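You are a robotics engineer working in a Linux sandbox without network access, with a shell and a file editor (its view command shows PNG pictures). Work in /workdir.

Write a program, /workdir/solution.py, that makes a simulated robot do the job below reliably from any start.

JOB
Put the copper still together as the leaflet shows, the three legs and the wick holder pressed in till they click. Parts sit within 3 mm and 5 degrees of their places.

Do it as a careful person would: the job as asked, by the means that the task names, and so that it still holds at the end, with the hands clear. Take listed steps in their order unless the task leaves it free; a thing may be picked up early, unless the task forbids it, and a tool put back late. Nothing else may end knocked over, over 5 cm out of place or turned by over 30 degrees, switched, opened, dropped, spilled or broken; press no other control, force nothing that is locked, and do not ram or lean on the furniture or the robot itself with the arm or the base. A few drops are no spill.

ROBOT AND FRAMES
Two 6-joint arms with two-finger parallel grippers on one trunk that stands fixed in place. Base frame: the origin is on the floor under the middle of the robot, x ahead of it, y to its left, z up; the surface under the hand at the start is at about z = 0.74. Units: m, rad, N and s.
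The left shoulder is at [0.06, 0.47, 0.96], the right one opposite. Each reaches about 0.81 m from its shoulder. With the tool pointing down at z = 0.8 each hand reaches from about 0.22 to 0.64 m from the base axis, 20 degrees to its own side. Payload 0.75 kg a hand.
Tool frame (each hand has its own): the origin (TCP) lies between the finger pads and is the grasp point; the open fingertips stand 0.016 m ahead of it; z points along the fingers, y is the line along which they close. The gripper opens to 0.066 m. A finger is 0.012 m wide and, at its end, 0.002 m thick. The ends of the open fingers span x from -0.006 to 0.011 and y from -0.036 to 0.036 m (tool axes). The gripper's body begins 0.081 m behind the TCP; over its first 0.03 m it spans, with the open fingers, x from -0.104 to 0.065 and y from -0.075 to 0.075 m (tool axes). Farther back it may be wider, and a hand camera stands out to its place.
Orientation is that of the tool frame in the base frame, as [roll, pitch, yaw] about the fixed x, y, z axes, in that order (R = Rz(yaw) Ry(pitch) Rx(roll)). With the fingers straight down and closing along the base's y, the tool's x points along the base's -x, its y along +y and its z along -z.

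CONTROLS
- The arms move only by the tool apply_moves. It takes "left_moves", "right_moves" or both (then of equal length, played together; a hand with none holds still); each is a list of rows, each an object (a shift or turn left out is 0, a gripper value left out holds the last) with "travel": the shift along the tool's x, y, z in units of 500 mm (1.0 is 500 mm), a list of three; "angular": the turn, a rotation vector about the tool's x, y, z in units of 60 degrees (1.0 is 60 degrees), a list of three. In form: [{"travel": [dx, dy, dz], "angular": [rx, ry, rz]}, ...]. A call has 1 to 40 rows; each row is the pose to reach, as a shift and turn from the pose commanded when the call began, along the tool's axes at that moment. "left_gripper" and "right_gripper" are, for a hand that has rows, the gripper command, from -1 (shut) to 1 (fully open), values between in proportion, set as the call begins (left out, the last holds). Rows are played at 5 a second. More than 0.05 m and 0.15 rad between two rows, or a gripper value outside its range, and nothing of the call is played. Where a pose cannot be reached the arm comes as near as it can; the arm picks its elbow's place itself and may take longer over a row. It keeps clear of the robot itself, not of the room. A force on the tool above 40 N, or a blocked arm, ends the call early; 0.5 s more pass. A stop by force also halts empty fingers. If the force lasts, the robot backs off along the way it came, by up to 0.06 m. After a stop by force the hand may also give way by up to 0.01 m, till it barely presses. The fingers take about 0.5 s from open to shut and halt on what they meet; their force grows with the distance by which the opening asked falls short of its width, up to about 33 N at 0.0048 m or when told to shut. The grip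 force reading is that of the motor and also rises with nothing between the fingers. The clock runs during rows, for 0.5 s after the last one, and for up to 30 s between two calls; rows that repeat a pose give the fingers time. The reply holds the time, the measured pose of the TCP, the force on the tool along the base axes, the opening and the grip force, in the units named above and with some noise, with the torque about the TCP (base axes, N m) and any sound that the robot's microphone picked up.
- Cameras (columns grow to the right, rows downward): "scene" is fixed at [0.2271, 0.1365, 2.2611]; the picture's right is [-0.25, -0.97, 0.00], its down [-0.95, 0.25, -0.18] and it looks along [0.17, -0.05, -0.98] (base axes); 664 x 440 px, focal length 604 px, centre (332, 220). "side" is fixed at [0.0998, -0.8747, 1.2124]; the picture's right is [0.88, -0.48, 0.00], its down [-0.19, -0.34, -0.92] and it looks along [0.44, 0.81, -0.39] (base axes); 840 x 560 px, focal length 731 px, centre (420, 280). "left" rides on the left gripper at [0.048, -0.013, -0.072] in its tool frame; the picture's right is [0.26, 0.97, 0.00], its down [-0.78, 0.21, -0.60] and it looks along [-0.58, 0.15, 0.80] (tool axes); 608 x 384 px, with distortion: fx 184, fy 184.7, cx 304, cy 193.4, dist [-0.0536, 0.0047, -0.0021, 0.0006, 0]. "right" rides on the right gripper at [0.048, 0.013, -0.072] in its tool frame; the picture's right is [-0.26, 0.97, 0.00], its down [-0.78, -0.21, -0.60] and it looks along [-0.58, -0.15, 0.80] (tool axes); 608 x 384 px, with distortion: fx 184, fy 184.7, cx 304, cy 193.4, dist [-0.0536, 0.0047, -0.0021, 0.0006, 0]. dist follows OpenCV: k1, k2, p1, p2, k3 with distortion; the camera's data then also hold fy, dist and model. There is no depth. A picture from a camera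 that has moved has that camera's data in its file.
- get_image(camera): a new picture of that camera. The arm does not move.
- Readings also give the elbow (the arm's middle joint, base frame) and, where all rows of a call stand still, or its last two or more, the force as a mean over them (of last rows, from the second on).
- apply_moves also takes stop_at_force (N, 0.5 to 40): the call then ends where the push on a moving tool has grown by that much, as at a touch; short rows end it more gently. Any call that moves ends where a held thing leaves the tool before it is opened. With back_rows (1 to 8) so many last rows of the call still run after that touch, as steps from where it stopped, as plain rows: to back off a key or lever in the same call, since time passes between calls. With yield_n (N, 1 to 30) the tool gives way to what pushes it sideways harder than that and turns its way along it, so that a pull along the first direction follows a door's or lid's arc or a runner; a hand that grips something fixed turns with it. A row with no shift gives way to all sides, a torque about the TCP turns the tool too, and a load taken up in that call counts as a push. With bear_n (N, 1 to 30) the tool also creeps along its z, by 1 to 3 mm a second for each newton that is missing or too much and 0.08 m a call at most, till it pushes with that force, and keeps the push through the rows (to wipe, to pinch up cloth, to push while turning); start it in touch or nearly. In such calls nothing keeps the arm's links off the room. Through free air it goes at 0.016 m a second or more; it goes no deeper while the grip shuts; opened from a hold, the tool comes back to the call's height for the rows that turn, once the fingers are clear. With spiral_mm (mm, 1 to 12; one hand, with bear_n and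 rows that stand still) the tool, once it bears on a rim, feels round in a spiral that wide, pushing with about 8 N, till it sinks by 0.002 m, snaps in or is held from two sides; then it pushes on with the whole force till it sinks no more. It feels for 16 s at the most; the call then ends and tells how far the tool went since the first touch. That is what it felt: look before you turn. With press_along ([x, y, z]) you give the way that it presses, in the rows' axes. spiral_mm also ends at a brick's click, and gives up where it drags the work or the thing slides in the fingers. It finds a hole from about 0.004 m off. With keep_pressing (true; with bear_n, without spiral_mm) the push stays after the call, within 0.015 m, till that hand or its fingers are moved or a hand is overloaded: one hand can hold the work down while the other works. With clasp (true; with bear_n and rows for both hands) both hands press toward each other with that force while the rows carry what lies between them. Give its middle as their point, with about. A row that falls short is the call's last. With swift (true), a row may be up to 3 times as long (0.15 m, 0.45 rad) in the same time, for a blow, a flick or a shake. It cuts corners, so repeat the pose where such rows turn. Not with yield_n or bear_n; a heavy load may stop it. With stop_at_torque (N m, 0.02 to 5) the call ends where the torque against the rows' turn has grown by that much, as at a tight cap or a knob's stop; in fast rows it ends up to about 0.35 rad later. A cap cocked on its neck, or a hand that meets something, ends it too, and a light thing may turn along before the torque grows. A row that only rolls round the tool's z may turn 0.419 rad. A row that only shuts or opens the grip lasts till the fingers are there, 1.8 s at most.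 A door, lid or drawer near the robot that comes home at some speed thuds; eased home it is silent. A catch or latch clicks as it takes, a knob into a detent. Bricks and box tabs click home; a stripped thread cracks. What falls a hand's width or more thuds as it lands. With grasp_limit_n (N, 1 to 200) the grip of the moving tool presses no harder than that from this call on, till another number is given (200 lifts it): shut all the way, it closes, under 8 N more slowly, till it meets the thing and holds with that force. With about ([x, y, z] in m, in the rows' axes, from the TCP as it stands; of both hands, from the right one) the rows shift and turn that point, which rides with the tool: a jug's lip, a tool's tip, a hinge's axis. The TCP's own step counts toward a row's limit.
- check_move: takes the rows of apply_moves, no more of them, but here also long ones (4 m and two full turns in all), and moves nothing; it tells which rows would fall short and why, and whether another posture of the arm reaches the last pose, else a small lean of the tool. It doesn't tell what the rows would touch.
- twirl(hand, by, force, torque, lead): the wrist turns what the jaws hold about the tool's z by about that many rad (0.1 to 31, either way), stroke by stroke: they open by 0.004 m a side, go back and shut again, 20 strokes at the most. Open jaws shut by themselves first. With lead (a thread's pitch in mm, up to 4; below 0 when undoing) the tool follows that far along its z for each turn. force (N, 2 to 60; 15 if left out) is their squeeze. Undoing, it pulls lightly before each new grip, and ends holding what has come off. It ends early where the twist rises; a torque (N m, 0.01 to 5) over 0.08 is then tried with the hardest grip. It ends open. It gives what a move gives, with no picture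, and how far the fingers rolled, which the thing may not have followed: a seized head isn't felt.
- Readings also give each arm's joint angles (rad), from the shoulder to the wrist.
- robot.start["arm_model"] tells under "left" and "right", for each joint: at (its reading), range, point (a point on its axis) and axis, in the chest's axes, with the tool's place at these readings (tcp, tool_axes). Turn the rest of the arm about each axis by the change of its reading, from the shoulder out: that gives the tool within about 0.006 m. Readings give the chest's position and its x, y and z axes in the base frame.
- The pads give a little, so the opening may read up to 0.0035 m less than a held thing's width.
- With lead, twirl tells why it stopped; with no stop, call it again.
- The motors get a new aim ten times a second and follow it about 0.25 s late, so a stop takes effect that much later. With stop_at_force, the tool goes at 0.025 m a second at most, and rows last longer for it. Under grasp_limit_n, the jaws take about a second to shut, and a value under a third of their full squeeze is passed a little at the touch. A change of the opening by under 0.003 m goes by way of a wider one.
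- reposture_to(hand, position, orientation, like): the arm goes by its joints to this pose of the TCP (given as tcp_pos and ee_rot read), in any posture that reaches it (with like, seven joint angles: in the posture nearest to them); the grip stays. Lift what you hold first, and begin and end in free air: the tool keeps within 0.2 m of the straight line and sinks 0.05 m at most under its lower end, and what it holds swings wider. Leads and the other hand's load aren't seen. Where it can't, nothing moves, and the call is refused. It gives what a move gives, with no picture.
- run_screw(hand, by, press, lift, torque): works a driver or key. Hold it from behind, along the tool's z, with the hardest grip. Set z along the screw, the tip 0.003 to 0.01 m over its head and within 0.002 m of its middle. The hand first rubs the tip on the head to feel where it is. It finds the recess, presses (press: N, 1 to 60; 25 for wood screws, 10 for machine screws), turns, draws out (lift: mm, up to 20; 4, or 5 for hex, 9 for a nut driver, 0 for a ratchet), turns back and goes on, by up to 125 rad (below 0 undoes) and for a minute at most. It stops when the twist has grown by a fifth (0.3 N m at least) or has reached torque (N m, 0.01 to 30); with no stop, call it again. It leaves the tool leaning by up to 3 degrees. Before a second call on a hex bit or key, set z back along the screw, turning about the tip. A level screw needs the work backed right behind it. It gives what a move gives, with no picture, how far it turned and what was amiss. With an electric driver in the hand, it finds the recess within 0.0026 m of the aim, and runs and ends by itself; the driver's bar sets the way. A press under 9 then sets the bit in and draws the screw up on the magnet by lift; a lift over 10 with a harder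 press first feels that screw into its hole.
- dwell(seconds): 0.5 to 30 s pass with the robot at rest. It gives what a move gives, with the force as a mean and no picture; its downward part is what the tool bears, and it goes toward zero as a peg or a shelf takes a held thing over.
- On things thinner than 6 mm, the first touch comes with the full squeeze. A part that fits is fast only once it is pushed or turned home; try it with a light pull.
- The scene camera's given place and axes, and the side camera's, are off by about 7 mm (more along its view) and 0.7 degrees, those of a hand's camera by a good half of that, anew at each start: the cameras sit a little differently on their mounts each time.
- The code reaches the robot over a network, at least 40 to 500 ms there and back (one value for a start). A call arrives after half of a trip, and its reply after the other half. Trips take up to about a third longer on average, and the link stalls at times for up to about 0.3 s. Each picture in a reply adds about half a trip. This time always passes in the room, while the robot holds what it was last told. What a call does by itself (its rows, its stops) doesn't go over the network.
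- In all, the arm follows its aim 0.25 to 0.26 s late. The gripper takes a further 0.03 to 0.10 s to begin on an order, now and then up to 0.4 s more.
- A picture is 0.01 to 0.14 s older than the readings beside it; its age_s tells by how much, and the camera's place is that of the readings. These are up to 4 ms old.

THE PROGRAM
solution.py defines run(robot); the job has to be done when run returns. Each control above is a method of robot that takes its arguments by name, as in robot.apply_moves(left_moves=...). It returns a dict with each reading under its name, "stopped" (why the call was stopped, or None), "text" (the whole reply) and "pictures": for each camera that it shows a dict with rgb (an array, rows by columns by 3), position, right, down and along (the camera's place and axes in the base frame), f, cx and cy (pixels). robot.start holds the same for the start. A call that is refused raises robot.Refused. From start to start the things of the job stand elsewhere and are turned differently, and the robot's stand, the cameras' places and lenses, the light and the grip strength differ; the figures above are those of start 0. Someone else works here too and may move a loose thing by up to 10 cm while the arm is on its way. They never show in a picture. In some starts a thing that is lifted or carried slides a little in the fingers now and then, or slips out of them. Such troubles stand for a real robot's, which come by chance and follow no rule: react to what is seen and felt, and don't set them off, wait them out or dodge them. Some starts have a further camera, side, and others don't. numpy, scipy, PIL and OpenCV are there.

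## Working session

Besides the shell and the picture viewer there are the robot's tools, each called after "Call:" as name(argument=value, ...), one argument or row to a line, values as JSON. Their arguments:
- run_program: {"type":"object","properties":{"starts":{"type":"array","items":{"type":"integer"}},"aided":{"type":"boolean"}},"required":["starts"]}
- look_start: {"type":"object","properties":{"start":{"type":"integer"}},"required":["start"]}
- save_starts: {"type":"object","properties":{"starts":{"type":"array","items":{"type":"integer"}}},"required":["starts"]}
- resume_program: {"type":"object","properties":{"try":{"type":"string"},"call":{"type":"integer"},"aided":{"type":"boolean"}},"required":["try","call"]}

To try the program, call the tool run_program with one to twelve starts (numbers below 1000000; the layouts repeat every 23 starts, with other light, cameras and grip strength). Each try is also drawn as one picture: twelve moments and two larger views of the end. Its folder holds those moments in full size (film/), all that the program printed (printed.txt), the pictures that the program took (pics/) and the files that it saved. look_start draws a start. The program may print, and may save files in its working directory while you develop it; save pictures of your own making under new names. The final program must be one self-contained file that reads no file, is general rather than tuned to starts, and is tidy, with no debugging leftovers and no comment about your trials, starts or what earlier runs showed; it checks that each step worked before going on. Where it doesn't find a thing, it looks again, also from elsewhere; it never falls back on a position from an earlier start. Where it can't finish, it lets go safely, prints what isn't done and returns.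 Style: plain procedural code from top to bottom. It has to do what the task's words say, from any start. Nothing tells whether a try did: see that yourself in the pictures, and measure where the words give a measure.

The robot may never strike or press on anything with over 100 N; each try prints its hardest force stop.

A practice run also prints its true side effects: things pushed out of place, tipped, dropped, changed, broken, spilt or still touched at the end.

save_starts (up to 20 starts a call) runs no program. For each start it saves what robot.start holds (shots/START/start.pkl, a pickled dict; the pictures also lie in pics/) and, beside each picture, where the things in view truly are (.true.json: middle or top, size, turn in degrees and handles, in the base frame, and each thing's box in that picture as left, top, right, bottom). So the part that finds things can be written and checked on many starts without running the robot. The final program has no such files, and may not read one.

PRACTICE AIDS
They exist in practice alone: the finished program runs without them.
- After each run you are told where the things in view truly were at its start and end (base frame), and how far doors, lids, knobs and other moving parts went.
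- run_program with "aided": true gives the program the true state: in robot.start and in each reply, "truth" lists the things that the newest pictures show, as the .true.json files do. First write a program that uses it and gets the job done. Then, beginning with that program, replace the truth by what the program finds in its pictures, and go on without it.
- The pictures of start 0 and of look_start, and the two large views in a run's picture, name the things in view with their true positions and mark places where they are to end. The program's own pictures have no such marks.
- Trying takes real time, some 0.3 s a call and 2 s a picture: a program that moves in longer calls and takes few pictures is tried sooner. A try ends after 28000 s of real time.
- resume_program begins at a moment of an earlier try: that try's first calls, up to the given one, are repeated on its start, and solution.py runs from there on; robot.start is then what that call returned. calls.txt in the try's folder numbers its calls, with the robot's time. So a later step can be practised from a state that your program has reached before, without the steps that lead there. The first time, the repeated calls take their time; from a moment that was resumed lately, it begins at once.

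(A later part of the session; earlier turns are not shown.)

View /workdir/v/a.png

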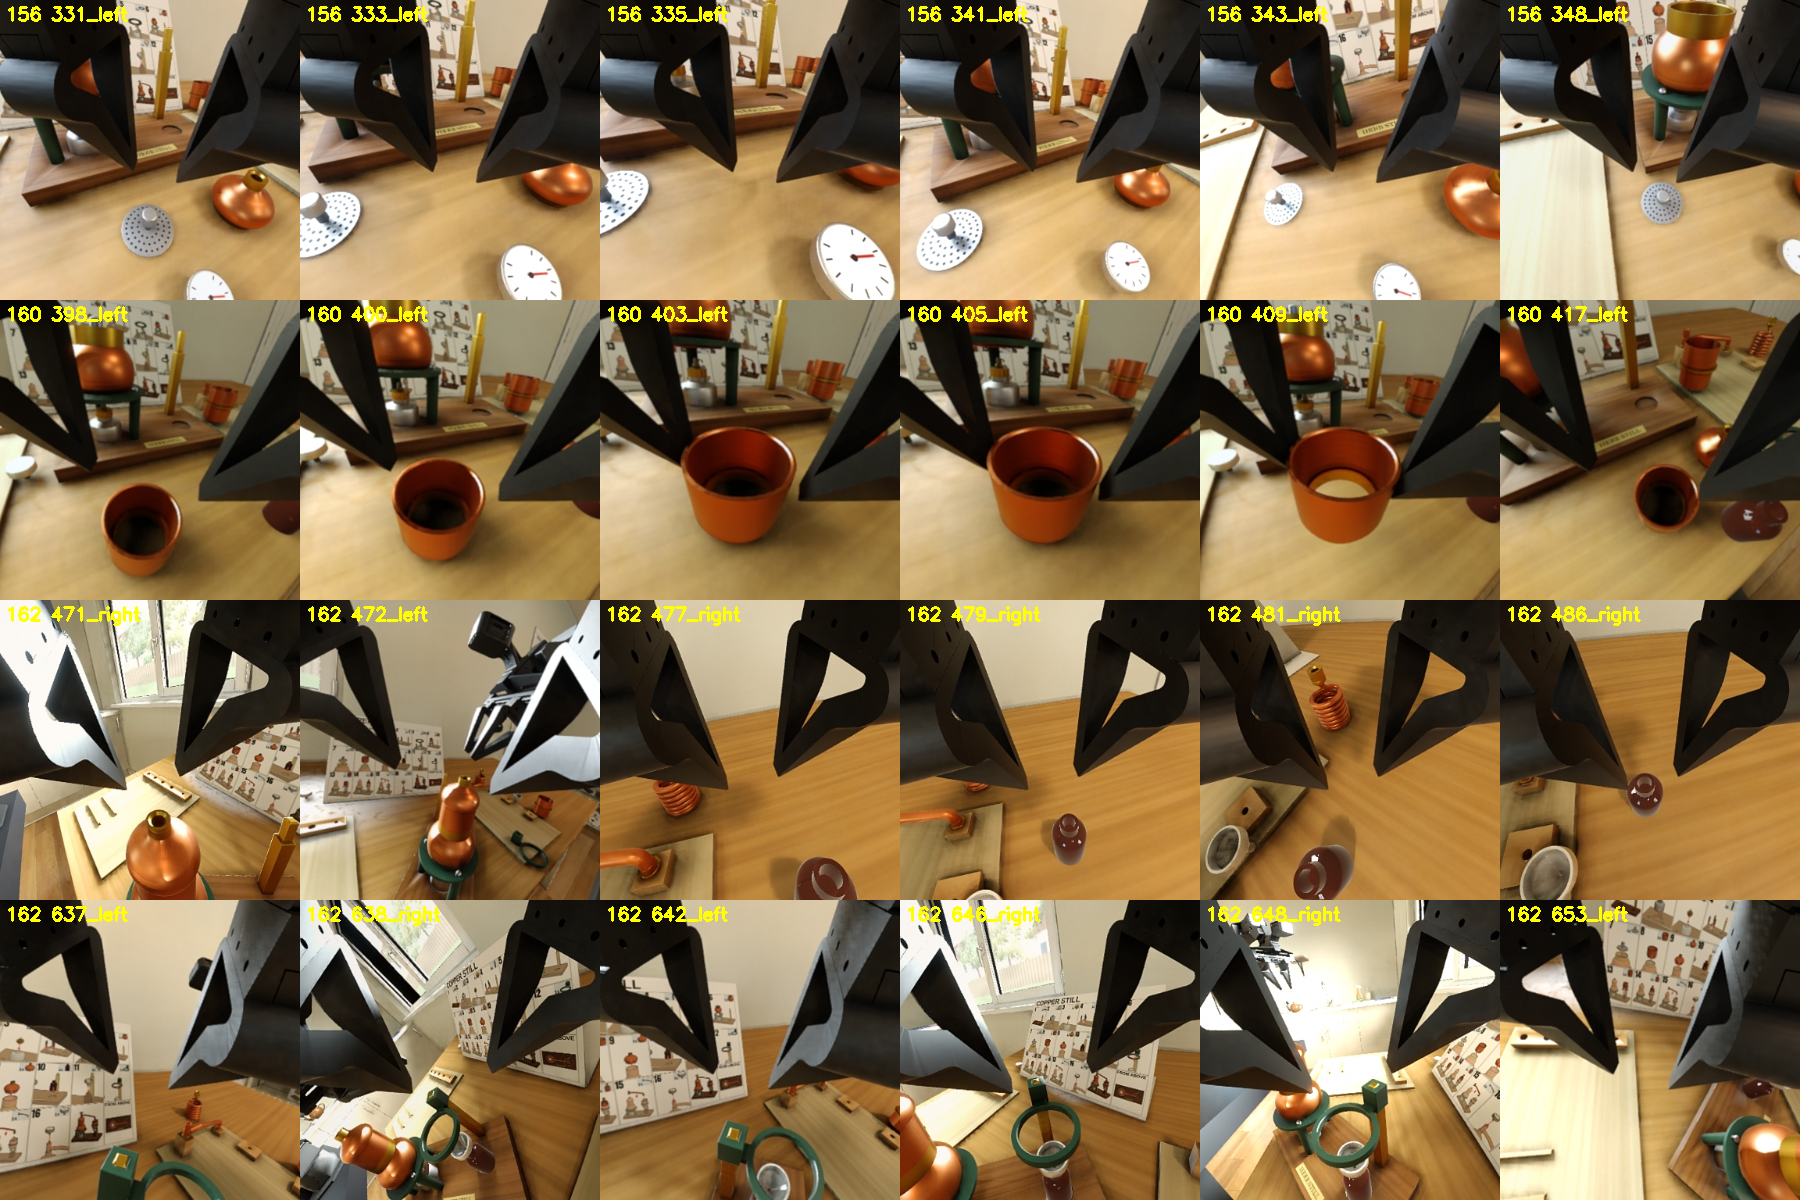

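```bash
cd /workdir && cmp solution.py final_v26.py.txt && echo identical && python3 -m py_compile solution.py && wc -l solution.py && grep -nE "open\(|pickle|truth|imread|np\.load|imwrite|\.save\(" solution.py; ls -dt */ | head -20
```

```text
identical
2254 solution.py
__pycache__/
runs/
src_v26/
tools/
src_v25/
shots/
src/
v/
src_v24/
src_v23/
src_v22/
src_v21/
src_v20/
src_v19/
src_v18/
src_v15/
pics/
start0/
```

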